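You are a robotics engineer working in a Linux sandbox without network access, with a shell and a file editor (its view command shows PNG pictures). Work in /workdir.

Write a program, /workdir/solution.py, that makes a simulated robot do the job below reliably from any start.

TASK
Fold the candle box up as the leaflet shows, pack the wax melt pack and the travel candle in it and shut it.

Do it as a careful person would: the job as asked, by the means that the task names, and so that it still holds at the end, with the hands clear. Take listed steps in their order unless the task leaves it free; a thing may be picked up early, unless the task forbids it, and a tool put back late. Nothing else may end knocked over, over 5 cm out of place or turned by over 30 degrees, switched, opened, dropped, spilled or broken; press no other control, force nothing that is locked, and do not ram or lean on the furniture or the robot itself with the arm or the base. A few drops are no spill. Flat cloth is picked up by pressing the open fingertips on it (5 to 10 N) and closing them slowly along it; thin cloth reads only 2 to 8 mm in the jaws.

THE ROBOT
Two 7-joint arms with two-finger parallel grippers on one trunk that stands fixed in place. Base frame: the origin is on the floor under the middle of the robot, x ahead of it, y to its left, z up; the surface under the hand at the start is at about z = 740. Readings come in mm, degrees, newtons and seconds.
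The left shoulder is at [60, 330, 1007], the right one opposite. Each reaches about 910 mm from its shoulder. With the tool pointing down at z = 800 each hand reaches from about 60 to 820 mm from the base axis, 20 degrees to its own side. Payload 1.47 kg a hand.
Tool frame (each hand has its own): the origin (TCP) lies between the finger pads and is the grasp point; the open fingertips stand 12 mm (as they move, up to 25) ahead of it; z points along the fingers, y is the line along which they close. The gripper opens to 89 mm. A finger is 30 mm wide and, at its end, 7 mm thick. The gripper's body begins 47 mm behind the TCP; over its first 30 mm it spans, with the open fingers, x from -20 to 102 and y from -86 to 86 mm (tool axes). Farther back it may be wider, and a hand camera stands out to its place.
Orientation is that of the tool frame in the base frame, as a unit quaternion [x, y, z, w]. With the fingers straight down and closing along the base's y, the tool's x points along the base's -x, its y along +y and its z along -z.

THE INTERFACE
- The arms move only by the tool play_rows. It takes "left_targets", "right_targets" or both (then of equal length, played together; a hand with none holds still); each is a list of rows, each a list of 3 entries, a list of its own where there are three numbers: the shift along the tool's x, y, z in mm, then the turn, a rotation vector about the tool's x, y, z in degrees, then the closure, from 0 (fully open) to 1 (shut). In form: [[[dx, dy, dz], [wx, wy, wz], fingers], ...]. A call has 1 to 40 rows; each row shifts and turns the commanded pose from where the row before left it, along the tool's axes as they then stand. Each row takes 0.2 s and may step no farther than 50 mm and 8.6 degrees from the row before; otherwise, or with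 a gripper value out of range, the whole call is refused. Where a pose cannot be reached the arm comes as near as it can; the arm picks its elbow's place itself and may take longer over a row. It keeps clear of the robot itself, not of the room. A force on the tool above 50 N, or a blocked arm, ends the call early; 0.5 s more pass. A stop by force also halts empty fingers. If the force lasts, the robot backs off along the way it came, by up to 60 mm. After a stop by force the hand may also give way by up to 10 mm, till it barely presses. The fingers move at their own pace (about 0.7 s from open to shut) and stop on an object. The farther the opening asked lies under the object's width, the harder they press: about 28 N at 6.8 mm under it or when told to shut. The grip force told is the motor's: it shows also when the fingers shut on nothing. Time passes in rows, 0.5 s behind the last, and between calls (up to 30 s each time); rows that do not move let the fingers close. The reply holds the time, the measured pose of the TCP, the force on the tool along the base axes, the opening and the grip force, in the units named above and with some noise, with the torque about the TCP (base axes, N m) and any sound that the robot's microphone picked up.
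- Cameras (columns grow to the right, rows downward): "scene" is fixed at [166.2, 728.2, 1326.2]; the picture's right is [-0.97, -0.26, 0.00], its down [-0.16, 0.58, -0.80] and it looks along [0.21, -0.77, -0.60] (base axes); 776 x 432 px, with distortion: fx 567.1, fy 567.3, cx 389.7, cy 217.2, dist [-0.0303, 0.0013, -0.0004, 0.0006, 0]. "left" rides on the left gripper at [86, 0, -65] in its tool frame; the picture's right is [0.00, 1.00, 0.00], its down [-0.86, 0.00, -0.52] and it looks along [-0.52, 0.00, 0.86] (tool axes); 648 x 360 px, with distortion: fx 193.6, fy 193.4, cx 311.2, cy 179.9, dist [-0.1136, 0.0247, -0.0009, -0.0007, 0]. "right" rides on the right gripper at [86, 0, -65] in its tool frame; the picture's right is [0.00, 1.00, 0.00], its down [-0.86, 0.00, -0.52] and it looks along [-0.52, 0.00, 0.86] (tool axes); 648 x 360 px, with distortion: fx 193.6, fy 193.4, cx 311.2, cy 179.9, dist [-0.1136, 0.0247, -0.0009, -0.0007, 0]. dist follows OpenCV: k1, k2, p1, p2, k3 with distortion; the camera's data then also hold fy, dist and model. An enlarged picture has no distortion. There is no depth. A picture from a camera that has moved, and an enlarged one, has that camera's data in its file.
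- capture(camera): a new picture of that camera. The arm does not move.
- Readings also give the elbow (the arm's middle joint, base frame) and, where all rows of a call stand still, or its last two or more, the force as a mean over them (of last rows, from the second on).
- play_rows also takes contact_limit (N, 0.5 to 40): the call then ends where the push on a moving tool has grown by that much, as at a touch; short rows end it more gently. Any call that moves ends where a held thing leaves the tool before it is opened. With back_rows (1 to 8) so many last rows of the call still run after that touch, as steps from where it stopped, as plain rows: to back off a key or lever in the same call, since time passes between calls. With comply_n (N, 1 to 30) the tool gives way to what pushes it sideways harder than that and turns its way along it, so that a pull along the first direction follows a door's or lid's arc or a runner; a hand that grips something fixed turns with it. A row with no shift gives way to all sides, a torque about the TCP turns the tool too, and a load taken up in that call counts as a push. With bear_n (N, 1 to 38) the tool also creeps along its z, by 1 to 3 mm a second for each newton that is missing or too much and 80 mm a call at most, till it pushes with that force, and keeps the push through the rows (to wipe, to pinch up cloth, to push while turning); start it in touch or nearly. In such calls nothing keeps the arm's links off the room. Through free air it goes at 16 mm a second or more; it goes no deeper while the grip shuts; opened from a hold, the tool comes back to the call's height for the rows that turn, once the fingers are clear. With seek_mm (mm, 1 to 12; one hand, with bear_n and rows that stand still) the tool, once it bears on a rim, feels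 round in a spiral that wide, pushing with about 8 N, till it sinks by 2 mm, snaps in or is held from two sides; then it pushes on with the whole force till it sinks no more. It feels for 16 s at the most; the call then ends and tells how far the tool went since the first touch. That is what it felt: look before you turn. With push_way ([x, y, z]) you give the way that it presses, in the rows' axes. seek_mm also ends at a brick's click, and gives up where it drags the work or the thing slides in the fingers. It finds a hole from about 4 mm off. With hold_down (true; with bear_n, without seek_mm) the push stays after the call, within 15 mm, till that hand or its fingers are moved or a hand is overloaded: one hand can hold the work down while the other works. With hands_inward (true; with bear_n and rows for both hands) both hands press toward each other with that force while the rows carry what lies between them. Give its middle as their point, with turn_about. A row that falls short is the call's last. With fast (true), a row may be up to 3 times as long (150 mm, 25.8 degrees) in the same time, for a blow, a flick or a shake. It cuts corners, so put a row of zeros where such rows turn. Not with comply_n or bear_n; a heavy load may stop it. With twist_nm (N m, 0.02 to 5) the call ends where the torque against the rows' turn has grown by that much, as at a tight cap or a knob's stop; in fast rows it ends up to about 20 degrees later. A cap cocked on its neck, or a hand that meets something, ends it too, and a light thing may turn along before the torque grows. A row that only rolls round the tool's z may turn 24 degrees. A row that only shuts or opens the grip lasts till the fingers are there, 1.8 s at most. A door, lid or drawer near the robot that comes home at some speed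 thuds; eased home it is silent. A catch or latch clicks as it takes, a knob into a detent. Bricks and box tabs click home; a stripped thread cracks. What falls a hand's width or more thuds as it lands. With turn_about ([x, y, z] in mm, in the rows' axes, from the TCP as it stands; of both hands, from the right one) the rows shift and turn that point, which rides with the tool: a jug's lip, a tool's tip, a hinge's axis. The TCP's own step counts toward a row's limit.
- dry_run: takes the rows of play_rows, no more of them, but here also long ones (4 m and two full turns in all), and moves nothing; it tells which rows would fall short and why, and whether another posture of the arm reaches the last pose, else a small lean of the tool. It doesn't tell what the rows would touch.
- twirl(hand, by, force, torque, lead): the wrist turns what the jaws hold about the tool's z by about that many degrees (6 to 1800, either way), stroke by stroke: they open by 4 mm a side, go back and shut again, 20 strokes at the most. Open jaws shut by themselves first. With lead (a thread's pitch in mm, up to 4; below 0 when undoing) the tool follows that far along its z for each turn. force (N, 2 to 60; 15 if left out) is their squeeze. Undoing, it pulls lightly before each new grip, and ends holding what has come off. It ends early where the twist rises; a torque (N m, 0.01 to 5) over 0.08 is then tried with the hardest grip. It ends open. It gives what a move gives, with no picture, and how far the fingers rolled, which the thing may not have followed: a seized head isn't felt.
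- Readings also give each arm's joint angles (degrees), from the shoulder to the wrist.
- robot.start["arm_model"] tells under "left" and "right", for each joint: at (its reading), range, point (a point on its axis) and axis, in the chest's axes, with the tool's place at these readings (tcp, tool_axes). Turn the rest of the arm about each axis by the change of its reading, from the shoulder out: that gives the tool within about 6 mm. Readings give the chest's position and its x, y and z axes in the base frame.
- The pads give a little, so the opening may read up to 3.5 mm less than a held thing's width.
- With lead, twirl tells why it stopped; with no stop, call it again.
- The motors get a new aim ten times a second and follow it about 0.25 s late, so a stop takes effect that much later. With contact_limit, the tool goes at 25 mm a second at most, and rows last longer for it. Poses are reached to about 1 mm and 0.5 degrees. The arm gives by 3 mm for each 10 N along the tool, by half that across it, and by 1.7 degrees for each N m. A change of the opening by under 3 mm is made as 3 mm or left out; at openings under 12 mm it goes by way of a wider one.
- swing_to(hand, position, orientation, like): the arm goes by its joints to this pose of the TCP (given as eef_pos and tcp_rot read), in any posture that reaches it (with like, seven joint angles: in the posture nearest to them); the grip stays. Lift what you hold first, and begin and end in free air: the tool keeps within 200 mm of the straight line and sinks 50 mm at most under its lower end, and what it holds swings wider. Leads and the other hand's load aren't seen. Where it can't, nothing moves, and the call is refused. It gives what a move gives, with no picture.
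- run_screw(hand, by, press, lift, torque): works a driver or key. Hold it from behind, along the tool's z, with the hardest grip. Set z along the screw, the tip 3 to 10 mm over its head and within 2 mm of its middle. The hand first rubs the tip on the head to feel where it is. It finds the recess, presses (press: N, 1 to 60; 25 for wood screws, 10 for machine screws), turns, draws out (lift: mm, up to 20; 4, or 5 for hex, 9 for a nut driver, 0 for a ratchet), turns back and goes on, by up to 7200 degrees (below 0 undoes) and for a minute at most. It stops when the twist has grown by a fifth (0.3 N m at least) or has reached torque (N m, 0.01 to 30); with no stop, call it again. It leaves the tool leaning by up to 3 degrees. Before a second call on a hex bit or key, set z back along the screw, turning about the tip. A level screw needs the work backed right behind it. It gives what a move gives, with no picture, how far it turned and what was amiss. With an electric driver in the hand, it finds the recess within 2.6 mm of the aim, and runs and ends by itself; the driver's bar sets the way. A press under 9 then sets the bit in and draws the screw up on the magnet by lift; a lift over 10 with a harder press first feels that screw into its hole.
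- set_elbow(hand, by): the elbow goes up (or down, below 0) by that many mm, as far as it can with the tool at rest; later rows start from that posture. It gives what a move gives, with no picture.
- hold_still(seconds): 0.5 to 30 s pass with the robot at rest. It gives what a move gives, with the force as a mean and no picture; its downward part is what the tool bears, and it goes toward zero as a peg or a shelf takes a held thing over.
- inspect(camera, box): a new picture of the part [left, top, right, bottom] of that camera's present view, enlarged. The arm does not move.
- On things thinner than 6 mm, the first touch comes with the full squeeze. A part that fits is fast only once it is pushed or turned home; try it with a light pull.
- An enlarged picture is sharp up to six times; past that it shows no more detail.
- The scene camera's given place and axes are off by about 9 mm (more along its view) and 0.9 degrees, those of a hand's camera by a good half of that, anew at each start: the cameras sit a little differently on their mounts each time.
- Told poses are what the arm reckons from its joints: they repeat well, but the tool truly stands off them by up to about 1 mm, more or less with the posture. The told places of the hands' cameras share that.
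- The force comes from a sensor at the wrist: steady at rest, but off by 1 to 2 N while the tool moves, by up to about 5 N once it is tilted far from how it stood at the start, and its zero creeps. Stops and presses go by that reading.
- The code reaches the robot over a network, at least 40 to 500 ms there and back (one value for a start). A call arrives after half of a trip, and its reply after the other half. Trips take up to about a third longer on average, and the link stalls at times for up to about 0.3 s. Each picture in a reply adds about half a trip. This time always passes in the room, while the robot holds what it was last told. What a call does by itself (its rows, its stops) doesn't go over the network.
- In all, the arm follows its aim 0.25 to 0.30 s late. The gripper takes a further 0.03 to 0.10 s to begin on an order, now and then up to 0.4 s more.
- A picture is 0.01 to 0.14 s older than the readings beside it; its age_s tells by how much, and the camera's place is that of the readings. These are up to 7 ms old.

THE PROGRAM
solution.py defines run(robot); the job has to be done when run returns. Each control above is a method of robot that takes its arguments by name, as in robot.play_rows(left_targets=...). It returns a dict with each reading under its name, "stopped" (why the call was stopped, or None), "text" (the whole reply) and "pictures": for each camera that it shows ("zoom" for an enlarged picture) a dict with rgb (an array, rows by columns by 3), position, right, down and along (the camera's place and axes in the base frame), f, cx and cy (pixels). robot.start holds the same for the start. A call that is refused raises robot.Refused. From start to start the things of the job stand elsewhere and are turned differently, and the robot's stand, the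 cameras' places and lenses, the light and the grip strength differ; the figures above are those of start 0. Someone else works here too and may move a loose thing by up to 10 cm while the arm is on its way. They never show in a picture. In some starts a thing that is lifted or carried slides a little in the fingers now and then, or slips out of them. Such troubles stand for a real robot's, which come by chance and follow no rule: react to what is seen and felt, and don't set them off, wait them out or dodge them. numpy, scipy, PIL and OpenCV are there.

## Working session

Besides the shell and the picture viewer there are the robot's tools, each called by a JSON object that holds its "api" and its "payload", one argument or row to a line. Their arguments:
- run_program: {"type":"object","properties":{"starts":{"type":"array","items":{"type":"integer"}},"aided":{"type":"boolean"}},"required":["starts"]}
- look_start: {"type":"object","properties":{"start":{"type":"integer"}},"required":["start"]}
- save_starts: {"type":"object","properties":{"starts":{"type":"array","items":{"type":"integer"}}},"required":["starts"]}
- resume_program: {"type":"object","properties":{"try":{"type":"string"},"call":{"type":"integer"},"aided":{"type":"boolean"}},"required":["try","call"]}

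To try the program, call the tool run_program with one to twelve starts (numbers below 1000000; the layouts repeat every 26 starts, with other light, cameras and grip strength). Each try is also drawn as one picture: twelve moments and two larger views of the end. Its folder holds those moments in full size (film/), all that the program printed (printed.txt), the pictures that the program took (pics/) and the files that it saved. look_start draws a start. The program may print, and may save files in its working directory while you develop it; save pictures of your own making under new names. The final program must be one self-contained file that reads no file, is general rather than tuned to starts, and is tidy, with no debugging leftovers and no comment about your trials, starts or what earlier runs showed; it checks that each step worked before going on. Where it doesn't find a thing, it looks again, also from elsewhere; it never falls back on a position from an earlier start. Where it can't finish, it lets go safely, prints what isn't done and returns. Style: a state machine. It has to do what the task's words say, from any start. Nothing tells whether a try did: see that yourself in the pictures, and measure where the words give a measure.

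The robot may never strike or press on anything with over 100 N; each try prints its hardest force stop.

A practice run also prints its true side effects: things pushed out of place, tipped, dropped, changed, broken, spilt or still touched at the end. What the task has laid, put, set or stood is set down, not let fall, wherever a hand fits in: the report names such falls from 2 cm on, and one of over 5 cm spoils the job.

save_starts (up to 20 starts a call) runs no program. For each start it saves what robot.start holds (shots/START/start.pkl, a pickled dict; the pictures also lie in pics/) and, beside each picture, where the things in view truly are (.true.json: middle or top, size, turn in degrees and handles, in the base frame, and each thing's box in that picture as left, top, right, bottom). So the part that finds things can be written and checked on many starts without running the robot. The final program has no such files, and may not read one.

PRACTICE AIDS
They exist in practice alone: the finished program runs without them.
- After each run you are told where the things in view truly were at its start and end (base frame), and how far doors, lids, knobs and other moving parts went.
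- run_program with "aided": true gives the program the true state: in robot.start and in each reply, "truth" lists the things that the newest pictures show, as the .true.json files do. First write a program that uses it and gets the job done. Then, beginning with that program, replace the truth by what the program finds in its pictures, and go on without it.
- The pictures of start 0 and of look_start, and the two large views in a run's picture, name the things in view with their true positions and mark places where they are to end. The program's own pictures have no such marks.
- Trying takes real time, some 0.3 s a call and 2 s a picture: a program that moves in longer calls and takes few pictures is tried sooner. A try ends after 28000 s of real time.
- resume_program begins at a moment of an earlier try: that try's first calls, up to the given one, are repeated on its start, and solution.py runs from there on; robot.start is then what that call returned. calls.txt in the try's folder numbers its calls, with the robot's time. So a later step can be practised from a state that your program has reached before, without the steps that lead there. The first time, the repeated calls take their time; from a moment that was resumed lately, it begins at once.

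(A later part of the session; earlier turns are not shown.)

```bash
cd /workdir; cat -n src/p3_job.py | sed -n 400,780p
```

```text
   400	        gripping, x = tool(90, 18, 90), -33
   401	
   402	        def wall(lift, width, out=0):
   403	            return self.way((FLOOR_X + out, 12, 9.6 + lift), gripping, width)
   404	
   405	        def finger(x, y, z, lean, side, back=0.0):
   406	            return self.way((x, y, z), tool(180, lean, -90), 0, (0, side, tip_depth(0) - back))
   407	
   408	        def heading(angle):
   409	            return vec(-cosd(angle), sind(angle))
   410	
   411	        def raising(angle, shift):
   412	            point = (vec(shift - FLOOR_Y, HALF) + 87.3 * heading(angle) + HALF * heading(angle - 90)
   413	                     - 15 * heading(max(angle, 60)))
   414	            return finger(np.interp(angle, (45, 85), (20, x)), *point, np.interp(angle, (60, 90), (30, 15)), 13, 8.5)
   415	
   416	        def rolling(angle, radius, *tool_point):
   417	            point = (vec(-63, 40.3) + WALL_TOP * heading(min(angle, 140)) + radius * heading(angle)
   418	                     + HALF * heading(angle - 90))
   419	            return finger(x, *point, *tool_point)
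   420	        self.approach({front: finger(20, -170, 90, 30, 6.5), rear: wall(100, 30, 5)})
   421	        self.locate()
   422	        self.move(rear, wall(100, 30, 5), wall(45, 30, 5), wall(28, 30, 5), wall(14, 30, 4), wall(0, 30, 4))
   423	        self.pinch(rear, wall(0, 0))
   424	        self.box["near"] = 88.0
   425	        self.locate()
   426	        grip = rear.aim
   427	
   428	        def lifted(height):
   429	            return grip._replace(position=grip.position + height * UP)
   430	        if self.box["front"] < 30:
   431	            self.move(rear, lifted(58), step=15)
   432	            self.check_pinch(rear)
   433	            self.move(front, finger(20, -170, 30, 30, 6.5))
   434	            self.move(front, raising(22, -28), raising(22, -7), step=8)
   435	            self.play({rear: [lifted(height) for height in (40, 20, 0)],
   436	                       front: [raising(22, shift) for shift in (-6, -3, 1)]}, step=8)
   437	        self.move(rear, lifted(-7))
   438	        if self.box["inner"] < 40:
   439	            self.move(front, *(raising(angle, 1) for angle in np.linspace(22, 90, 18)))
   440	            self.move(front, *(rolling(angle, 27, np.interp(angle, (110, 170), (15, 0)), 6.5)
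   441	                               for angle in range(110, 181, 10)), step=3)
   442	        else:
   443	            self.move(front, finger(x, -66, 90, 0, -6.5), finger(x, -66, 60, 0, -6.5))
   444	            self.move(front, finger(x, -66, 38, 0, -6.5), finger(x, -38, 38, 0, -6.5), step=2.5)
   445	        self.move(front, rolling(184, 22, 0, -6.5),
   446	                  *(rolling(angle, radius, 0, -6.5) for angle, radius in ((195, 24), (210, 27), (225, 31), (233, 35))),
   447	                  step=2.5)
   448	        self.move(front, *(rolling(angle, radius, 0, -13, 8.5)
   449	                           for angle, radius in ((245, 25), (258, 25), (270, 25), (282, 26))), step=2)
   450	        self.move(front, *[finger(x, -50, 4.5, 0, 0)] * 3, step=3)
   451	        self.bear(front, 13, self.along(0, -1, 0))
   452	        self.stand_on(front, 32, (0, -4))
   453	        self.move(rear, *[rear.shifted(width=26)] * 3, rear.shifted(75 * UP, 26))
   454	        self.box.update(WALL_LOCKED, top=60, inner=118)
   455	        self.box["x"], self.box["y"] = self.to_base((0, self.tip(front)[1] + 44, 0))[:2]
   456	        pressing = tool(90, 33, 0)
   457	        self.approach({rear: self.way((70, -40, 110), pressing, 0)})
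   458	        self.locate()
   459	        self.move(rear, *(self.way((52, FRONT_MIDDLE, z), pressing, 0) for z in (85, 65, 52)))
   460	        for force in (20, 32, 38):
   461	            heard = self.bear(rear, force, -UP)["text"]
   462	            if "click" in heard or self.tip(rear)[2] < 38:
   463	                break
   464	        self.move(rear, rear.shifted(50 * UP), step=12)
   465	        self.move(front, front.shifted(self.along(0, 12, 18)), step=4)
   466	        self.rise(130, front, rear)
   467	        return "check_front_wall"
   468	
   469	    def check_front_wall(self):
   470	        """Looks whether the front wall stays up by itself."""
   471	        self.approach({self.rear: self.way((0, 130, 170), tool(90), OPEN),
   472	                       self.front: self.way((20, -100, 130), tool(180), OPEN)})
   473	        self.locate(WALL_LOCKED, WALL_CURLED, WALL_RAISED, WALL_FLAT, front=5)
   474	        return "crease_lid" if self.box["front"] > 80 else "fold_front_wall"
   475	
   476	    # -- leaflet, steps 6 and 7: the back wall, the wings and the flap
   477	
   478	    def crease_lid(self):
   479	        """Tips the box forward by its front wall, so that the other hand can pinch the lid's parts."""
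   480	        front, rear = self.front, self.rear
   481	        foot, rest = (0, -65, 0), 50
   482	
   483	        def tipped(way, tilt):
   484	            return self.pivoted(way, foot, X, tilt)
   485	
   486	        def wall(width, tilt=0, lift=0):
   487	            return tipped(self.way((20, FRONT_MIDDLE, 16 + lift), tool(180), width), tilt)
   488	
   489	        def wing(side, width, tilt, back, fold=0, away=0, lead=0):
   490	            hinge, along, normal = lid_frame(back)
   491	            across = cosd(fold) * side * X + sind(fold) * normal
   492	            shaft = cosd(10) * along + sind(10) * across
   493	            point = hinge + side * LID_X * X + 80 * along + 22 * across + away * shaft + lead * (normal + along / 3)
   494	            return tipped(self.way(point, frame(-shaft, across), width), tilt)
   495	
   496	        def flap(width, tilt, back, fold=0, away=0):
   497	            hinge, along, normal = lid_frame(back)
   498	            shaft = cosd(fold) * along + sind(fold) * normal
   499	            return tipped(self.way(hinge + LID * along + (8 + away) * shaft, frame(-shaft, -X), width), tilt)
   500	
   501	        def together(*stations):
   502	            moments = np.vstack([np.linspace(a, b, 7)[1:] for a, b in zip(stations, stations[1:])])
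   503	            self.play({front: [wall(0, tilt) for tilt in moments[:, 0]],
   504	                       rear: [wing(-1, 0, tilt, back, fold, 0, lead) for tilt, back, fold, lead in moments]})
   505	
   506	        def take(way_at):
   507	            """Pinches a panel, coming from beyond its edge; way_at takes the opening and the distance."""
   508	            self.move(rear, way_at(60, 10), step=20)
   509	            self.move(rear, *[way_at(0, 0)] * 3)
   510	            self.check_pinch(rear)
   511	        self.approach({rear: self.way((0, 260, 240), tool(90), 60)})
   512	        self.approach({front: wall(34, 0, 110)})
   513	        self.locate(**{key: 12 for key in ("back", "near wing", "far wing", "flap") if self.box[key] > 3})
   514	        self.move(front, *(wall(34, 0, lift) for lift in (60, 36, 24, 12, 0)))
   515	        self.pinch(front, front.aim, 9.4)
   516	        self.box.update(self.work_place(440, 130, 95))
   517	        back, fold = self.box["back"], self.box["far wing"]
   518	        tilt = 45 - back / 2
   519	        self.move(front, *divide(front.aim, wall(0), 6), *(wall(0, angle) for angle in np.linspace(0, tilt, 10)))
   520	        self.check_pinch(front, 9.4)
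   521	        self.approach({rear: wing(-1, 60, tilt, back, fold, 90)})
   522	        take(lambda width, away: wing(-1, width, tilt, back, fold, away))
   523	        self.box["back"] = 46.0
   524	        together((tilt, back, fold, 0), (25, max(back, 20), fold, 5), (5, 55, fold, 7), (5, 92, fold, 7))
   525	        self.wait(5)
   526	        together((5, 92, fold, 7), (20, rest, fold, 0))
   527	        for side, name in ((-1, "far wing"), (1, "near wing")):
   528	            fold = self.box[name]
   529	            if side > 0:
   530	                self.move(rear, *(wing(side, 60, 20, rest, angle, 90) for angle in np.linspace(90, fold, 3)))
   531	                take(lambda width, away: wing(1, width, 20, rest, fold, away))
   532	            self.box[name] = 51.0
   533	            self.move(rear, *(wing(side, 0, 20, rest, angle) for angle in np.linspace(fold, 96, 15)[1:]))
   534	            self.check_pinch(rear)
   535	            self.move(rear, *(wing(side, 0, 20, rest, angle) for angle in np.linspace(96, 51, 8)[1:]),
   536	                      *[wing(side, 30, 20, rest, 51)] * 3, wing(side, 30, 20, rest, 51, 90),
   537	                      wing(side, 60, 20, rest, 90, 90))
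   538	        fold = self.box["flap"]
   539	        self.move(rear, flap(60, 20, rest, fold, 55))
   540	        take(lambda width, away: flap(width, 20, rest, fold, away))
   541	        tilts = np.linspace(20, 0, 6)[1:]
   542	        self.play({front: [wall(0, tilt) for tilt in tilts],
   543	                   rear: [flap(0, tilt, rest, max(fold, 20 - tilt)) for tilt in tilts]})
   544	        self.move(front, *[wall(34)] * 3, wall(34, 0, 60), self.way((20, -220, 150), tool(180), 34))
   545	        self.box["flap"] = 54.0
   546	        self.move(rear, *(flap(0, 0, *pair) for pair in np.linspace((rest, max(fold, 20)), (22, 100), 14)))
   547	        self.wait(2)
   548	        self.check_pinch(rear)
   549	        self.move(rear, *(flap(0, 0, *pair) for pair in np.linspace((22, 100), (rest, 54), 9)),
   550	                  *[flap(40, 0, rest, 54)] * 3, flap(40, 0, rest, 54, 70))
   551	        self.rise(260, rear)
   552	        self.locate(back=10, lid=8, flap=8)
   553	        self.require(self.box["back"] > 30 and self.box["flap"] > 35, "the lid's folds did not take")
   554	        return "pack_wax"
   555	
   556	    # -- packing
   557	
   558	    def pack_wax(self):
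   559	        self.pack(WAX)
   560	        return "pack_candle"
   561	
   562	    def pack_candle(self):
   563	        self.pack(CANDLE)
   564	        return "make_room" if self.box["x"] < 425 else "tuck_wings"
   565	
   566	    def seek(self, item, views):
   567	        place = find_item(item, views, self.region)
   568	        for _ in range(2):
   569	            if not place:
   570	                self.step_back()
   571	                place = find_item(item, self.look(), self.region)
   572	        if not place:
   573	            raise Failed(f"the {item.name} was not found")
   574	        self.items[item.name] = item, place
   575	        return place
   576	
   577	    def pack(self, item):
   578	        """Carries an item, low over the table and round the raised lid, to its slot."""
   579	        place = self.items[item.name][1] if item.name in self.items else self.seek(item, self.look())
   580	        hand, other = self.hands if place["y"] > self.box["y"] else self.hands[::-1]
   581	        firm, slack, wide, low, carry = item.width - 4, item.width + 6, 80, 8, 56
   582	        slot = item.route[-1]
   583	
   584	        def at(spot, height, camera, width):
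   585	            return self.way((*spot, height), tool(camera), width, (0, 0, tip_depth(item.width)))
   586	
   587	        def grasp_of(place):
   588	            spot = self.to_box(vec(place["x"], place["y"], TABLE))[:2]
   589	            across = self.box["mirror"] * (place["yaw"] - self.box["yaw"]) + 90
   590	            camera = item.camera + (across - item.camera + 90) % 180 - 90 if item is WAX else item.camera
   591	            return spot, camera
   592	
   593	        def check_hold(trouble):
   594	            self.require(abs(hand.width - item.width) < 2.5, f"the {item.name} {trouble}")
   595	        spot, camera = grasp_of(place)
   596	        aside = (0, -220, 200) if other is self.front else (0, 270, 230)
   597	        self.approach({other: other.aim._replace(position=self.to_base(aside))})
   598	        self.approach({hand: at(spot, 185, camera, wide)})
   599	        self.locate()
   600	        for height in (90, 90, 45):
   601	            self.move(hand, at(spot, height, camera, wide))
   602	            before, (spot, camera) = spot, grasp_of(self.seek(item, self.look(hand)))
   603	        self.require(np.linalg.norm(spot - before) < 12, f"the {item.name} has moved")
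   604	        self.move(hand, at(spot, 42, camera, wide))
   605	        self.move(hand, at(spot, low, camera, wide), contact_limit=8, step=5)
   606	        self.require(self.tip(hand)[2] < 20, f"a finger landed on the {item.name}")
   607	        self.move(hand, *[at(spot, low, camera, firm)] * 4)
   608	        self.move(hand, at(spot, carry, camera, firm), step=13)
   609	        check_hold("is not in the fingers")
   610	        self.move(hand, at((min(spot[0], -185), spot[1]), carry, camera, firm),
   611	                  *(at(point, carry, item.camera, firm) for point in item.route))
   612	        check_hold("slipped out")
   613	        self.move(hand, at(slot, low - 2, item.camera, firm), contact_limit=3, step=4)
   614	        self.require(self.tip(hand)[2] < 22, f"the {item.name} did not reach the floor")
   615	        self.move(hand, *[hand.shifted(width=slack)] * 3)
   616	        self.move(hand, at(slot, 70, item.camera, slack), step=20)
   617	        self.move(hand, at(slot, 120, item.camera, OPEN))
   618	        self.check_packed(item, hand)
   619	        self.rise(200, hand)
   620	
   621	    def check_packed(self, item, hand):
   622	        place = find_item(item, self.look(hand), self.region, TABLE + 2 * HALF)
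   623	        self.require(place, f"the {item.name} is not to be seen in the box")
   624	        self.items[item.name] = item, place
   625	        reach = np.abs([self.to_box(corner) for corner in placed(item.shape, place)]).max(axis=0)
   626	        self.require(reach[0] < FLOOR_X and reach[1] < FLOOR_Y, f"the {item.name} is not in the box")
   627	
   628	    # -- leaflet, step 8: shutting
   629	
   630	    def make_room(self):
   631	        """Slides the box away from the robot, where the wrists can lean round it."""
   632	        front = self.front
   633	
   634	        def wall(width, height):
   635	            return self.way((34, FRONT_MIDDLE, height), tool(180), width)
   636	        self.approach({self.rear: self.rear.aim._replace(position=self.to_base((0, 270, 230)))})
   637	        self.approach({front: wall(28, 125)})
   638	        self.locate()
   639	        self.move(front, *(wall(28, height) for height in (76, 52, 40, 28, 20)))
   640	        self.pinch(front, front.aim, 9.4)
   641	        self.box.update(x=450.0, yaw=90.0 + 90 * self.box["mirror"])
   642	        self.move(front, wall(0, 20), step=10)
   643	        self.move(front, *[wall(28, 20)] * 3, wall(28, 110))
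   644	        return "tuck_wings"
   645	
   646	    def on_lid(self, back, lid, squeeze, lean, gap=-1.0):
   647	        """The rear hand with one finger on the lid's back and the other beside the far wing."""
   648	        point = lid_point(back, lid, 15 + squeeze, 86, -HALF - gap)
   649	        return self.pad_way(point, turn(X, -lean) @ tool(90, 15, 180), 80, X, -PAD_HALF_WIDTH)
   650	
   651	    def tuck_wings(self):
   652	        """Swings the lid over and holds both wings in while they enter between the sides."""
   653	        front, rear = self.front, self.rear
   654	        holding = turn(X, 35) @ tool(180)
   655	
   656	        def at_wing(opening, x, inward=18, along=76):
   657	            return self.way(lid_point(90, 90 - opening, x, along, inward), turn(X, 15) @ tool(180, 25, 0), 0,
   658	                            (PAD_HALF_WIDTH, 0, tip_depth(0)))
   659	
   660	        def behind(y, z):
   661	            way = self.on_lid(self.box["back"], self.box["lid"], -19, 50, 25)
   662	            return way._replace(position=way.position + self.along(0, y, z))
   663	        self.approach({rear: self.way((0, 270, 230), tool(90), 80)})
   664	        self.approach({front: self.way((45, -58, 130), holding, 0), rear: behind(110, 90)})
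   665	        self.locate(back=8, lid=8)
   666	        self.hold(front, (45, -57), holding, 10, 46)
   667	        back, lid = self.box["back"], self.box["lid"]
   668	        self.move(rear, behind(70, 20), behind(0, 0))
   669	        self.move(rear, self.on_lid(back, lid, -19, 50, 0), step=8)
   670	        self.move(rear, *(self.on_lid(angle, lid, -19, lean, 0) for angle, lean in np.linspace((back, 50), (92, 44), 14)),
   671	                  *(self.on_lid(92, angle, -19, 44, 0) for angle in np.linspace(lid, 38, 7)), self.on_lid(92, 38, -19, 44))
   672	        self.move(front, self.way((60, -80, 65), holding, 0), self.way((125, -80, 80), holding, 0))
   673	        self.rise(90, front)
   674	        self.move(front, at_wing(52, 105), at_wing(52, 94), at_wing(52, 83))
   675	        self.play({rear: [self.on_lid(92, 38, squeeze, 44) for squeeze in (-12, -6, 0, 0)],
   676	                   front: [at_wing(52, 62.5 - squeeze) for squeeze in (-12, -6, 0, 0)]}, step=3)
   677	        openings = np.linspace(46, 26, 9)
   678	        self.play({rear: [self.on_lid(91, 89 - opening, 0, min(44, opening + 2)) for opening in openings],
   679	                   front: [at_wing(opening, 62.5) for opening in openings]}, step=4)
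   680	        self.play({rear: [self.on_lid(91, 63, -15, 28)], front: [at_wing(26, 80)]}, step=4)
   681	        self.move(front, at_wing(26, 110), at_wing(26, 110, -70, 130))
   682	        self.move(rear, self.on_lid(91, 63, -18, 28), *[self.on_lid(91, 71, -18, 22)] * 3, step=4)
   683	        self.wait(6)
   684	        self.move(rear, rear.shifted(self.along(-6, 4, 12)), step=3)
   685	        self.move(rear, rear.shifted(self.along(-10, 30, 50)))
   686	        return "check_lid"
   687	
   688	    def check_lid(self):
   689	        """Looks from the front and from the side how far the box is shut, and names the step that is due."""
   690	        self.approach({self.front: self.way((0, -130, 140), tool(-90), OPEN),
   691	                       self.rear: self.way((-80, 110, 190), tool(135), OPEN)})
   692	        self.locate(SPRUNG_OPEN, WINGS_IN, FLAP_OUTSIDE, FLAP_IN, back=8, lid=8)
   693	        if self.box["near wing"] < 80:
   694	            return "tuck_wings"
   695	        if self.box["flap"] < 80:
   696	            return "tuck_flap"
   697	        return "press_lid" if self.box["back"] + self.box["lid"] < 177 else "done"
   698	
   699	    def tuck_flap(self):
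   700	        """Pushes the box against a fingertip on the flap's face, which then takes the flap down inside."""
   701	        front, rear = self.front, self.rear
   702	        edge = (-PAD_HALF_WIDTH, 0, tip_depth(0))
   703	
   704	        def at_flap(y, z):
   705	            return self.way((0, y, z), tool(-90, 6, 90), 0, edge)
   706	
   707	        def at_back(y, z=36):
   708	            return self.way((0, y, z), tool(90, 30, 90), 0, edge)
   709	        self.approach({front: at_flap(-100, 150), rear: at_back(120, 130)})
   710	        self.locate()
   711	        self.play({rear: [at_back(110, 110), at_back(85)], front: [at_flap(-100, 130), at_flap(-64, 105)]})
   712	        self.move(rear, at_back(61), step=4)
   713	        self.move(front, at_flap(-63, 74), step=8)
   714	        self.play({front: [at_flap(-63, z) for z in (68, 64, 60, 60)], rear: [at_back(y) for y in (57, 50, 41, 41)]},
   715	                  step=2)
   716	        self.bear(rear, 11, self.along(0, -1, 0), 1.6, stay=True)
   717	        self.move(front, at_flap(-63, 42), at_flap(-63, 42), step=1.5)
   718	        flap, back = self.tip(front, edge[0])[1], self.tip(rear, edge[0])[1]
   719	        self.play({front: [at_flap(flap - 4, 44), at_flap(flap - 14, 48)], rear: [at_back(back + 12), at_back(back + 25)]},
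   720	                  step=4)
   721	        self.rise(130, front, rear)
   722	        self.box["x"], self.box["y"] = self.to_base((0, back - 65, 0))[:2]
   723	        return "check_lid"
   724	
   725	    def press_lid(self):
   726	        """Presses the lid down till it lies level with the walls."""
   727	        def at(height):
   728	            return self.way((0, -33, height), tool(-90), 0)
   729	        self.approach({self.front: at(100)})
   730	        self.move(self.front, at(65))
   731	        self.move(self.front, at(38), step=3)
   732	        self.wait(8)
   733	        self.move(self.front, at(50), step=3)
   734	        self.rise(140, self.front)
   735	        return "check_lid"
   736	
   737	
   738	class Rehearsal(Job):
   739	    """Goes through a state without the robot, to learn the waypoints that follow each approach."""
   740	
   741	    def __init__(self, job):
   742	        vars(self).update(copy.deepcopy(vars(job), {id(job.robot): None, id(job.cameras): None}))
   743	        self.job = job
   744	
   745	    def plan(self, state):
   746	        for hand in self.hands:
   747	            hand.plans = [[]]
   748	        getattr(self, state)()
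   749	        for hand, real in zip(self.hands, self.job.hands):
   750	            real.plans = hand.plans[1:]
   751	
   752	    def play(self, paths, step=None, **options):
   753	        for hand, ways in paths.items():
   754	            hand.plans[-1] += ways
   755	            hand.aim = ways[-1]
   756	            self.readings[hand.name + "_eef_pos"] = hand.aim.position
   757	            self.readings[hand.name + "_tcp_rot"] = Rotation.from_matrix(hand.aim.axes).as_quat()
   758	        return {"text": ""}
   759	
   760	    def approach(self, hovers):
   761	        for hand, hover in hovers.items():
   762	            hand.plans.append([])
   763	            self.move(hand, hover)
   764	
   765	    def feel(self, hand, way_at, depth, *_):
   766	        return depth
   767	
   768	    def seek(self, item, views):
   769	        return self.items[item.name][1] if item.name in self.items else self.box
   770	
   771	    def skip(self, *_, **__):
   772	        return []
   773	
   774	    wait = require = look = locate = check_packed = skip
   775	
   776	
   777	def run(robot):
   778	    Job(robot).run()
```

```bash
cd /workdir; cat -n src/p2_vision.py
```

```text
     1	
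     2	
     3	# ---------------------------------------------------------------------------- the things' shapes
     4	
     5	HALF = 1.3                      # half the card's thickness; hinges lie this high
     6	FLOOR_X, FLOOR_Y = 69.0, 64.0   # hinge lines round the floor
     7	EAR_Y = 60.7
     8	SIDE, WALL, WALL_TOP = 39.5, 39.0, 7.0
     9	LID_X, LID = 64.4, 118.0
    10	FRONT_MIDDLE = -60.5            # middle of the doubled front wall
    11	
    12	Panel = namedtuple("Panel", "name parent hinge outward outline")
    13	
    14	
    15	def symmetric(*half):
    16	    return [*half, *((-x, y) for x, y in reversed(half))]
    17	
    18	
    19	def box_panels():
    20	    """The flat blank's convex panels, parents first; each folds upward about its hinge."""
    21	    panels = [
    22	        Panel("floor", None, None, None, symmetric((69, -64), (69, 64))),
    23	        Panel("front", "floor", (0, -64), -Y, symmetric((70.5, -103), (70.5, -64))),
    24	        Panel("top", "front", (0, -103), -Y, symmetric((66, -110), (66, -103))),
    25	        Panel("inner", "top", (0, -110), -Y, symmetric((63, -148), (66, -110))),
    26	        Panel("back", "floor", (0, 64), Y, symmetric((70.5, 64), (70.5, 103))),
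    27	        Panel("lid", "back", (0, 103), Y, symmetric((64.4, 103), (64.4, 221))),
    28	        Panel("flap", "lid", (0, 221), Y, symmetric((58.5, 221), (58.5, 236), (47.5, 251)))]
    29	    wing = [(0, 6), (5, 8), (12, 12), (19, 20), (26, 30), (31, 40), (31, 98), (0, 109)]
    30	    for side, s in (("near", 1), ("far", -1)):
    31	        def flipped(*points):
    32	            return [(s * x, y) for x, y in points]
    33	        panels += [
    34	            Panel(side, "floor", (s * 69, 0), s * X,
    35	                  flipped((69, -60.7), (108.5, -60.7), (108.5, 60.7), (69, 60.7))),
    36	            Panel(side + " front ear", side, (0, -60.7), -Y,
    37	                  flipped((71.5, -60.7), (71.5, -111), (96.5, -111), (106.5, -92), (106.5, -60.7))),
    38	            Panel(side + " back ear", side, (0, 60.7), Y,
    39	                  flipped((71.5, 60.7), (71.5, 107), (97.5, 107), (106.5, 89), (106.5, 60.7))),
    40	            Panel(side + " wing", "lid", (s * 64.4, 0), s * X,
    41	                  flipped(*((64.4 + depth, 103 + along) for depth, along in wing))),
    42	            Panel(side + " tab", "inner", None, None,
    43	                  flipped((19.5, -148), (19.5, -151.3), (56, -151.3), (56, -148)))]
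    44	    return panels
    45	
    46	
    47	def prism(outline, height):
    48	    return np.array([(x, y, z) for z in (0, height) for x, y in outline], float)
    49	
    50	
    51	PANELS = box_panels()
    52	SLABS = [prism(panel.outline, 2 * HALF) for panel in PANELS]
    53	HINGES = [panel.name for panel in PANELS if panel.hinge is not None]
    54	
    55	
    56	def box_axes(box):
    57	    """The box frame's axes; they are left-handed when the lid lies to the robot's left."""
    58	    return turn(UP, box["yaw"]) * (box["mirror"], 1, 1)
    59	
    60	
    61	def box_solids(box):
    62	    """The panels' corners in the base frame.
    63	
    64	    box holds x, y, yaw, mirror, each hinge's angle, how far the floor has risen about the near
    65	    side's hinge, and its pitch about the blank's front end.
    66	    """
    67	    spin, shift = box_axes(box), vec(box["x"], box["y"], TABLE)
    68	    for pivot, tilt in ((-150 * Y, turn(X, box["pitch"])), (vec(FLOOR_X, 0, HALF), turn(Y, box["rise"]))):
    69	        spin, shift = spin @ tilt, shift + spin @ (pivot - tilt @ pivot)
    70	    placed, solids = {None: (spin, shift)}, []
    71	    for panel, slab in zip(PANELS, SLABS):
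    72	        spin, shift = placed[panel.parent]
    73	        if panel.hinge is not None:
    74	            angle = box[panel.name] + box["rise"] * (panel.name == "near")
    75	            hinge = vec(*panel.hinge, HALF)
    76	            fold = turn((panel.outward[1], -panel.outward[0], 0), angle)
    77	            spin, shift = spin @ fold, shift + spin @ (hinge - fold @ hinge)
    78	        placed[panel.name] = spin, shift
    79	        solids.append(slab @ spin.T + shift)
    80	    return solids
    81	
    82	
    83	def rings(*sizes):
    84	    """Level circles, each given by its radius and height."""
    85	    return np.array([(radius * cosd(angle), radius * sind(angle), height)
    86	                     for radius, height in sizes for angle in range(0, 360, 20)])
    87	
    88	
    89	# label: the part of the top that is not of the item's colour; route: how it is carried over the
    90	# box frame to its slot, which is the last point; camera: where the hand's camera points there.
    91	Item = namedtuple("Item", "name colour shape label width route camera")
    92	WAX = Item("wax melt pack", "mint", prism(symmetric((25, -46), (25, 46)), 24), None, 50,
    93	           [(-180, 5), (-24, 5)], -90)
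    94	CANDLE = Item("travel candle", "copper", rings((25, 0), (27, 23), (25.5, 28)), rings((23, 28)), 54,
    95	              [(-150, -110), (33, -110), (33, 5)], 180)
    96	
    97	
    98	def wall_form(front, top, inner, sides, ears):
    99	    return {"front": front, "top": top, "inner": inner, "near": sides, "far": sides,
   100	            "near front ear": ears, "far front ear": ears}
   101	
   102	
   103	def lid_form(back, lid, wings, flap):
   104	    return {"back": back, "lid": lid, "near wing": wings, "far wing": wings, "flap": flap}
   105	
   106	
   107	# How the front wall may be found while it is being folded, and the lid while it is being shut.
   108	WALL_FLAT, WALL_RAISED = wall_form(2, 0, 0, 76, 83), wall_form(48, 5, 5, 76, 83)
   109	WALL_CURLED, WALL_LOCKED = wall_form(52, 34, 69, 76, 83), wall_form(89, 84, 96, 88, 90)
   110	SPRUNG_OPEN, WINGS_IN = lid_form(50, 35, 55, 54), lid_form(90, 70, 86, 54)
   111	FLAP_OUTSIDE, FLAP_IN = lid_form(88, 85, 86, 25), lid_form(87, 89, 86, 89)
   112	
   113	
   114	# ---------------------------------------------------------------------------- seeing
   115	
   116	CANVAS = (820, 440)
   117	CELL = 4.0
   118	PLAN = np.stack(np.meshgrid(np.arange(100, 820, CELL), np.arange(-560, 640, CELL), [TABLE],
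   119	                            indexing="ij"), -1)[:, :, 0]
   120	
   121	
   122	class Camera:
   123	    """A hand camera: its lens, the table's colour in it and how it truly sits on its mount."""
   124	
   125	    def __init__(self, picture):
   126	        self.focal, self.centre = picture["f"], (vec(*CANVAS) - 1) / 2
   127	        lens = np.array([[picture["f"], 0, picture["cx"]],
   128	                         [0, picture.get("fy", picture["f"]), picture["cy"]], [0, 0, 1]])
   129	        ideal = np.array([[self.focal, 0, self.centre[0]], [0, self.focal, self.centre[1]], [0, 0, 1]])
   130	        self.maps = cv2.initUndistortRectifyMap(lens, np.array(picture.get("dist", np.zeros(5))), None,
   131	                                                ideal, CANVAS, cv2.CV_32FC1)
   132	        self.error = np.zeros(6)
   133	        self.white = None
   134	
   135	
   136	class View:
   137	    """A picture without distortion, its colours told apart relative to the table's."""
   138	
   139	    def __init__(self, camera, picture, solids):
   140	        self.camera = camera
   141	        self.position = np.array(picture["position"], float)
   142	        self.axes = np.array([picture[key] for key in ("right", "down", "along")], float)
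   143	        raw = np.asarray(picture["rgb"], np.float32)
   144	        rgb = cv2.remap(cv2.GaussianBlur(raw, (0, 0), 0.7), *camera.maps, cv2.INTER_LINEAR)
   145	        inside = cv2.remap(np.ones(raw.shape[:2], np.float32), *camera.maps, cv2.INTER_LINEAR) > 0.99
   146	        in_front = [solid for solid in solids if self.local(solid)[:, 2].min() > 10]
   147	        self.seen = inside & (self.draw(in_front) == 0)
   148	        if camera.white is None:
   149	            table = self.sample(rgb * self.seen[..., None], PLAN[55:115, 75:225]).reshape(-1, 3)
   150	            pale = table.min(axis=1)
   151	            camera.white = np.median(table[pale >= np.percentile(pale[pale > 0], 60)], axis=0) + 2
   152	        self.rgb = (rgb + 2) / camera.white
   153	        red, self.light, blue = np.log(self.rgb).transpose(2, 0, 1)
   154	        ruddy, warm = red - self.light, self.light - blue
   155	        brown = ruddy > 0.07 - 0.028 * self.light
   156	        self.card = self.seen & brown & (warm < 0.55) & (ruddy < 0.32) & (self.light > -1.9)
   157	        self.bare = self.seen & ~brown & (self.light > -1.3)
   158	        self.cloth = (warm > 0.5) | (ruddy < -0.13)
   159	        green = cv2.GaussianBlur(ruddy, (0, 0), 1.0)
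   160	        off_cloth = cv2.blur(np.float32(green < -0.11), (11, 11)) < 0.25
   161	        self.colours = {"mint": (green < -0.038) & off_cloth & (self.light > -0.9),
   162	                        "copper": (ruddy > 0.11) & (ruddy > 0.85 * warm + 0.02) & (self.light > -1.8)}
   163	
   164	    def local(self, points):
   165	        local = (points - self.position) @ self.axes.T
   166	        error = self.camera.error
   167	        return local @ cv2.Rodrigues(np.radians(error[3:]))[0].T + error[:3]
   168	
   169	    def project(self, points):
   170	        local = self.local(points)
   171	        return local[..., :2] / np.maximum(local[..., 2:], 10) * self.camera.focal + self.camera.centre
   172	
   173	    def sample(self, image, points):
   174	        return self.lookup(image, self.project(points))
   175	
   176	    @staticmethod
   177	    def lookup(image, pixels):
   178	        return cv2.remap(image.astype(np.float32, copy=False), pixels.astype(np.float32), None,
   179	                         cv2.INTER_LINEAR)
   180	
   181	    def draw(self, solids):
   182	        """The mask that convex solids cover."""
   183	        mask = np.zeros(CANVAS[::-1], np.uint8)
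   184	        for solid in solids:
   185	            corners = np.round(np.clip(self.project(solid), -4000, 4000) * 8).astype(np.int32)
   186	            cv2.fillConvexPoly(mask, cv2.convexHull(corners), 1, shift=3)
   187	        return mask
   188	
   189	    def outline(self, solids):
   190	        """Points on the solids' common silhouette: two corners, the share between, the normal.
   191	
   192	        The normal is the unit of later measures: a pixel long, or a millimetre where that is more.
   193	        """
   194	        rows, first = [], 0
   195	        for solid in solids:
   196	            pixels, depths = self.project(solid), self.local(solid)[:, 2]
   197	            if depths.min() > 15:
   198	                hull = cv2.convexHull(pixels.astype(np.float32), returnPoints=False).ravel()
   199	                for a, b in zip(hull, np.roll(hull, -1)):
   200	                    edge = pixels[b] - pixels[a]
   201	                    length = np.linalg.norm(edge)
   202	                    count = int(min(length, np.linalg.norm(solid[b] - solid[a])) / 3)
   203	                    for share in (np.arange(count) + 0.5) / max(count, 1):
   204	                        unit = max(1, self.camera.focal * ((1 - share) / depths[a] + share / depths[b]))
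   205	                        rows.append((first + a, first + b, share, *(unit / length * vec(edge[1], -edge[0]))))
   206	            first += len(solid)
   207	        rows = np.array(rows).reshape(-1, 5)
   208	        if len(rows):
   209	            beyond = self.trace(np.vstack(solids), rows) + 2 * rows[:, 3:]
   210	            rows = rows[self.lookup(self.draw(solids), beyond[None])[0] < 0.2]
   211	        return rows
   212	
   213	    def trace(self, corners, rows):
   214	        pixels = self.project(corners)
   215	        a, b = pixels[rows[:, 0].astype(int)], pixels[rows[:, 1].astype(int)]
   216	        return a + rows[:, 2:3] * (b - a)
   217	
   218	    def edges(self, pixels, normals, span):
   219	        """How far along each normal the card ends (nan if it doesn't), and where that can be told."""
   220	        reach = np.arange(-span, span + 0.1, 0.5)
   221	        lines = pixels[:, None] + reach[:, None] * normals[:, None]
   222	        card, bare = self.lookup(self.card, lines), self.lookup(self.bare, lines)
   223	        drop = cv2.blur(card[:, :-1] * bare[:, 1:], (3, 1))
   224	        middle = reach[np.argmax(drop * (1 - 0.01 * np.abs(reach[1:])), axis=1)] + 0.25
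   225	        close = pixels[:, None] + (middle[:, None] + np.arange(-3, 3.1, 0.5))[..., None] * normals[:, None]
   226	        tint = self.lookup(self.rgb[..., 0] - self.rgb[..., 1], close)
   227	        inner, outer = tint[:, :2].mean(axis=1), tint[:, -2:].mean(axis=1)
   228	        share = np.clip((tint - outer[:, None]) / np.maximum(inner - outer, 1e-3)[:, None], 0, 1)
   229	        offset = middle - 3.25 + 0.5 * share.sum(axis=1)
   230	        clean = ((drop.max(axis=1) > 0.1) & (inner - outer > 0.012)
   231	                 & (self.lookup(self.bare, close[:, -3:]).min(axis=1) > 0.5))
   232	        telling = (card + bare)[:, np.abs(reach) <= 3].min(axis=1) > 0.5
   233	        return np.where(clean, offset, np.nan), telling
   234	
   235	
   236	def climb(score, guess, steps, rounds):
   237	    """Pattern search over the entries named in steps, halving them after each round."""
   238	    best, top = dict(guess), score(guess)
   239	    for scale in 0.5 ** np.arange(rounds):
   240	        for _ in range(6):
   241	            before = top
   242	            for key, sign in product(steps, (1, -1)):
   243	                trial = {**best, key: best[key] + sign * scale * steps[key]}
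   244	                value = score(trial)
   245	                if value > top:
   246	                    best, top = trial, value
   247	            if top == before:
   248	                break
   249	    return best, top
   250	
   251	
   252	def find_blank(views):
   253	    """The flat blank's rough x, y and yaw anywhere on the table, and how well it matches."""
   254	    evidence = sum(view.sample(view.card.astype(int) - view.bare, PLAN) for view in views) / len(views)
   255	    evidence = np.pad(evidence, 70).astype(np.float32)
   256	    best = (-np.inf, 0, 0, 0)
   257	    for yaw in range(0, 360, 4):
   258	        shape = np.zeros((141, 141), np.uint8)
   259	        for slab in SLABS:
   260	            corners = (slab @ turn(UP, yaw).T)[:, 1::-1] / CELL + 70
   261	            cv2.fillConvexPoly(shape, cv2.convexHull(np.round(corners * 8).astype(np.int32)), 1, shift=3)
   262	        template = 2.0 * shape - cv2.dilate(shape, np.ones((9, 9), np.uint8))
   263	        match = cv2.matchTemplate(evidence, template.astype(np.float32), cv2.TM_CCORR)
   264	        cell = np.unravel_index(match.argmax(), match.shape)
   265	        best = max(best, (match[cell] / np.abs(template).sum(), *PLAN[cell][:2], yaw))
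   266	    return best
   267	
   268	
   269	def match_box(views, box, steps):
   270	    """Coarse fit: lays the box over as much card and as little bare table as it can."""
   271	    evidence = [view.card.astype(np.float32) - view.bare for view in views]
   272	
   273	    def score(trial):
   274	        solids = box_solids(trial)
   275	        return sum(cv2.mean(image * view.draw(solids))[0] for view, image in zip(views, evidence))
   276	    return climb(score, box, steps, 4)[0]
   277	
   278	
   279	Fit = namedtuple("Fit", "box agreement doubt")
   280	
   281	
   282	def fit_box(views, box, spread, cameras=(), spans=(9, 6, 4, 3, 3)):
   283	    """Fine fit of the box's silhouette to the card's edges.
   284	
   285	    spread gives the entries that may change, each with its prior deviation. The mounts of the
   286	    cameras named are fitted along with them. The result tells the share of each view's
   287	    silhouette that lies on an edge, and each entry's remaining deviation.
   288	    """
   289	    keys, prior, box = list(spread), box, dict(box)
   290	    deviation = np.r_[[spread[key] for key in keys], np.tile([5, 5, 5, 0.6, 0.6, 0.6], len(cameras))]
   291	    for span in spans:
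   292	        solids = box_solids(box)
   293	        corners = np.vstack(solids)
   294	        nudged = [np.vstack(box_solids({**box, key: box[key] + 0.1})) for key in keys]
   295	        normal_matrix = np.diag(deviation ** -2.0)
   296	        pull = np.concatenate([[prior[key] - box[key] for key in keys],
   297	                               *(-camera.error for camera in cameras)]) / deviation ** 2
   298	        agreement = []
   299	        for view in views:
   300	            rows = view.outline(solids)
   301	            if len(rows) < 10:
   302	                continue
   303	            pixels, normals = view.trace(corners, rows), rows[:, 3:]
   304	            moved = [view.trace(other, rows) for other in nudged]
   305	            for camera, i in product(cameras, range(6)):
   306	                camera.error[i] += 0.1
   307	                moved.append(view.trace(corners, rows))
   308	                camera.error[i] -= 0.1
   309	            slopes = (((np.array(moved) - pixels) * normals).sum(axis=2) / (normals ** 2).sum(axis=1)).T / 0.1
   310	            offsets, telling = view.edges(pixels, normals, span)
   311	            found = np.isfinite(offsets)
   312	            offsets = np.where(found, offsets, 0)
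   313	            weights = found / (1 + (offsets / (span / 3.5)) ** 2) ** 2 / 1.5 ** 2
   314	            normal_matrix += slopes.T @ (slopes * weights[:, None])
   315	            pull += slopes.T @ (weights * offsets)
   316	            agreement.append(((found & telling & (np.abs(offsets) < 1.8)).sum(), telling.sum()))
   317	        covariance = np.linalg.inv(normal_matrix)
   318	        change = covariance @ pull
   319	        for key, value in zip(keys, change):
   320	            box[key] += value
   321	        for camera, value in zip(cameras, change[len(keys):].reshape(-1, 6)):
   322	            camera.error += value
   323	    return Fit(box, np.array(agreement).reshape(-1, 2), dict(zip(keys, np.sqrt(np.diag(covariance)))))
   324	
   325	
   326	def placed(shape, place):
   327	    return shape @ turn(UP, place["yaw"]).T + (place["x"], place["y"], place["z"])
   328	
   329	
   330	def find_item(item, views, region, base=TABLE):
   331	    """The item's x, y and yaw within a region of the plan, or None if it isn't to be seen there."""
   332	    masks = [view.colours[item.colour] & view.seen for view in views]
   333	    known = [mask | (view.seen & (view.light > -1.1)) for view, mask in zip(views, masks)]
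   334	    halfway = PLAN + UP * (base - TABLE + item.shape[:, 2].mean())
   335	    plan = sum(view.sample(mask, halfway) for view, mask in zip(views, masks))
   336	    density = (cv2.GaussianBlur(plan, (0, 0), 5) - cv2.GaussianBlur(plan, (0, 0), 12)) * region
   337	
   338	    def overlap(place):
   339	        both = either = 0
   340	        solid = placed(item.shape, place)
   341	        for view, coloured, telling in zip(views, masks, known):
   342	            inner = view.draw([solid]) > 0
   343	            outer = view.draw([1.8 * solid - 0.8 * solid.mean(axis=0)]) > 0
   344	            if item.label is not None:
   345	                inner &= view.draw([placed(item.label, place)]) == 0
   346	            both += np.count_nonzero(inner & coloured)
   347	            either += np.count_nonzero((inner & telling) | (outer & coloured))
   348	        return both / (either + 30)
   349	
   350	    steps = {"x": 12, "y": 12, "yaw": 12} if item.label is None else {"x": 12, "y": 12}
   351	    best, top = None, 0.45
   352	    for _ in range(6):
   353	        cell = np.unravel_index(density.argmax(), density.shape)
   354	        if density[cell] < 0.02:
   355	            break
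   356	        cv2.circle(density, (int(cell[1]), int(cell[0])), 15, 0, cv2.FILLED)
   357	        seeds = [dict(zip("xy", PLAN[cell]), z=base, yaw=yaw) for yaw in range(0, 180, 20)]
   358	        place, value = climb(overlap, max(seeds, key=overlap), steps, 5)
   359	        if value > top:
   360	            best, top = place, value
   361	    return best
   362	
   363	
   364	def work_area(views, box):
   365	    """The x of the table's front edge, and the y of the cloths on both sides of the blank."""
   366	    middle = np.abs(PLAN[0, :, 1] - box["y"]) < 250
   367	    steps = 0
   368	    for view in views:
   369	        light = view.sample(view.light, PLAN)
   370	        seen = cv2.erode(view.sample(view.seen & ~view.card, PLAN), np.ones((5, 5))) > 0.99
   371	        steps = steps + (np.clip(light[2:] - light[:-2], -0.3, 0.3) * (seen[2:] & seen[:-2]))[:, middle]
   372	    ahead = PLAN[1:-1, 0, 0]
   373	    edge = ahead[np.argmax(steps.sum(axis=1) * (ahead < box["x"]))]
   374	    band = PLAN[(PLAN[:, 0, 0] > edge + 20) & (PLAN[:, 0, 0] < edge + 220)]
   375	    votes = sum(view.sample(view.cloth & view.seen, band) for view in views)
   376	    voters = sum(view.sample(view.seen & (view.light > -1.3), band) for view in views)
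   377	    taken = band[0, (votes > 0.6 * voters + 0.1).sum(axis=0) >= 4, 1]
   378	    right = max(taken[taken < box["y"] - 100], default=box["y"] - 320)
   379	    left = min(taken[taken > box["y"] + 100], default=box["y"] + 320)
   380	    return edge, right, left
```

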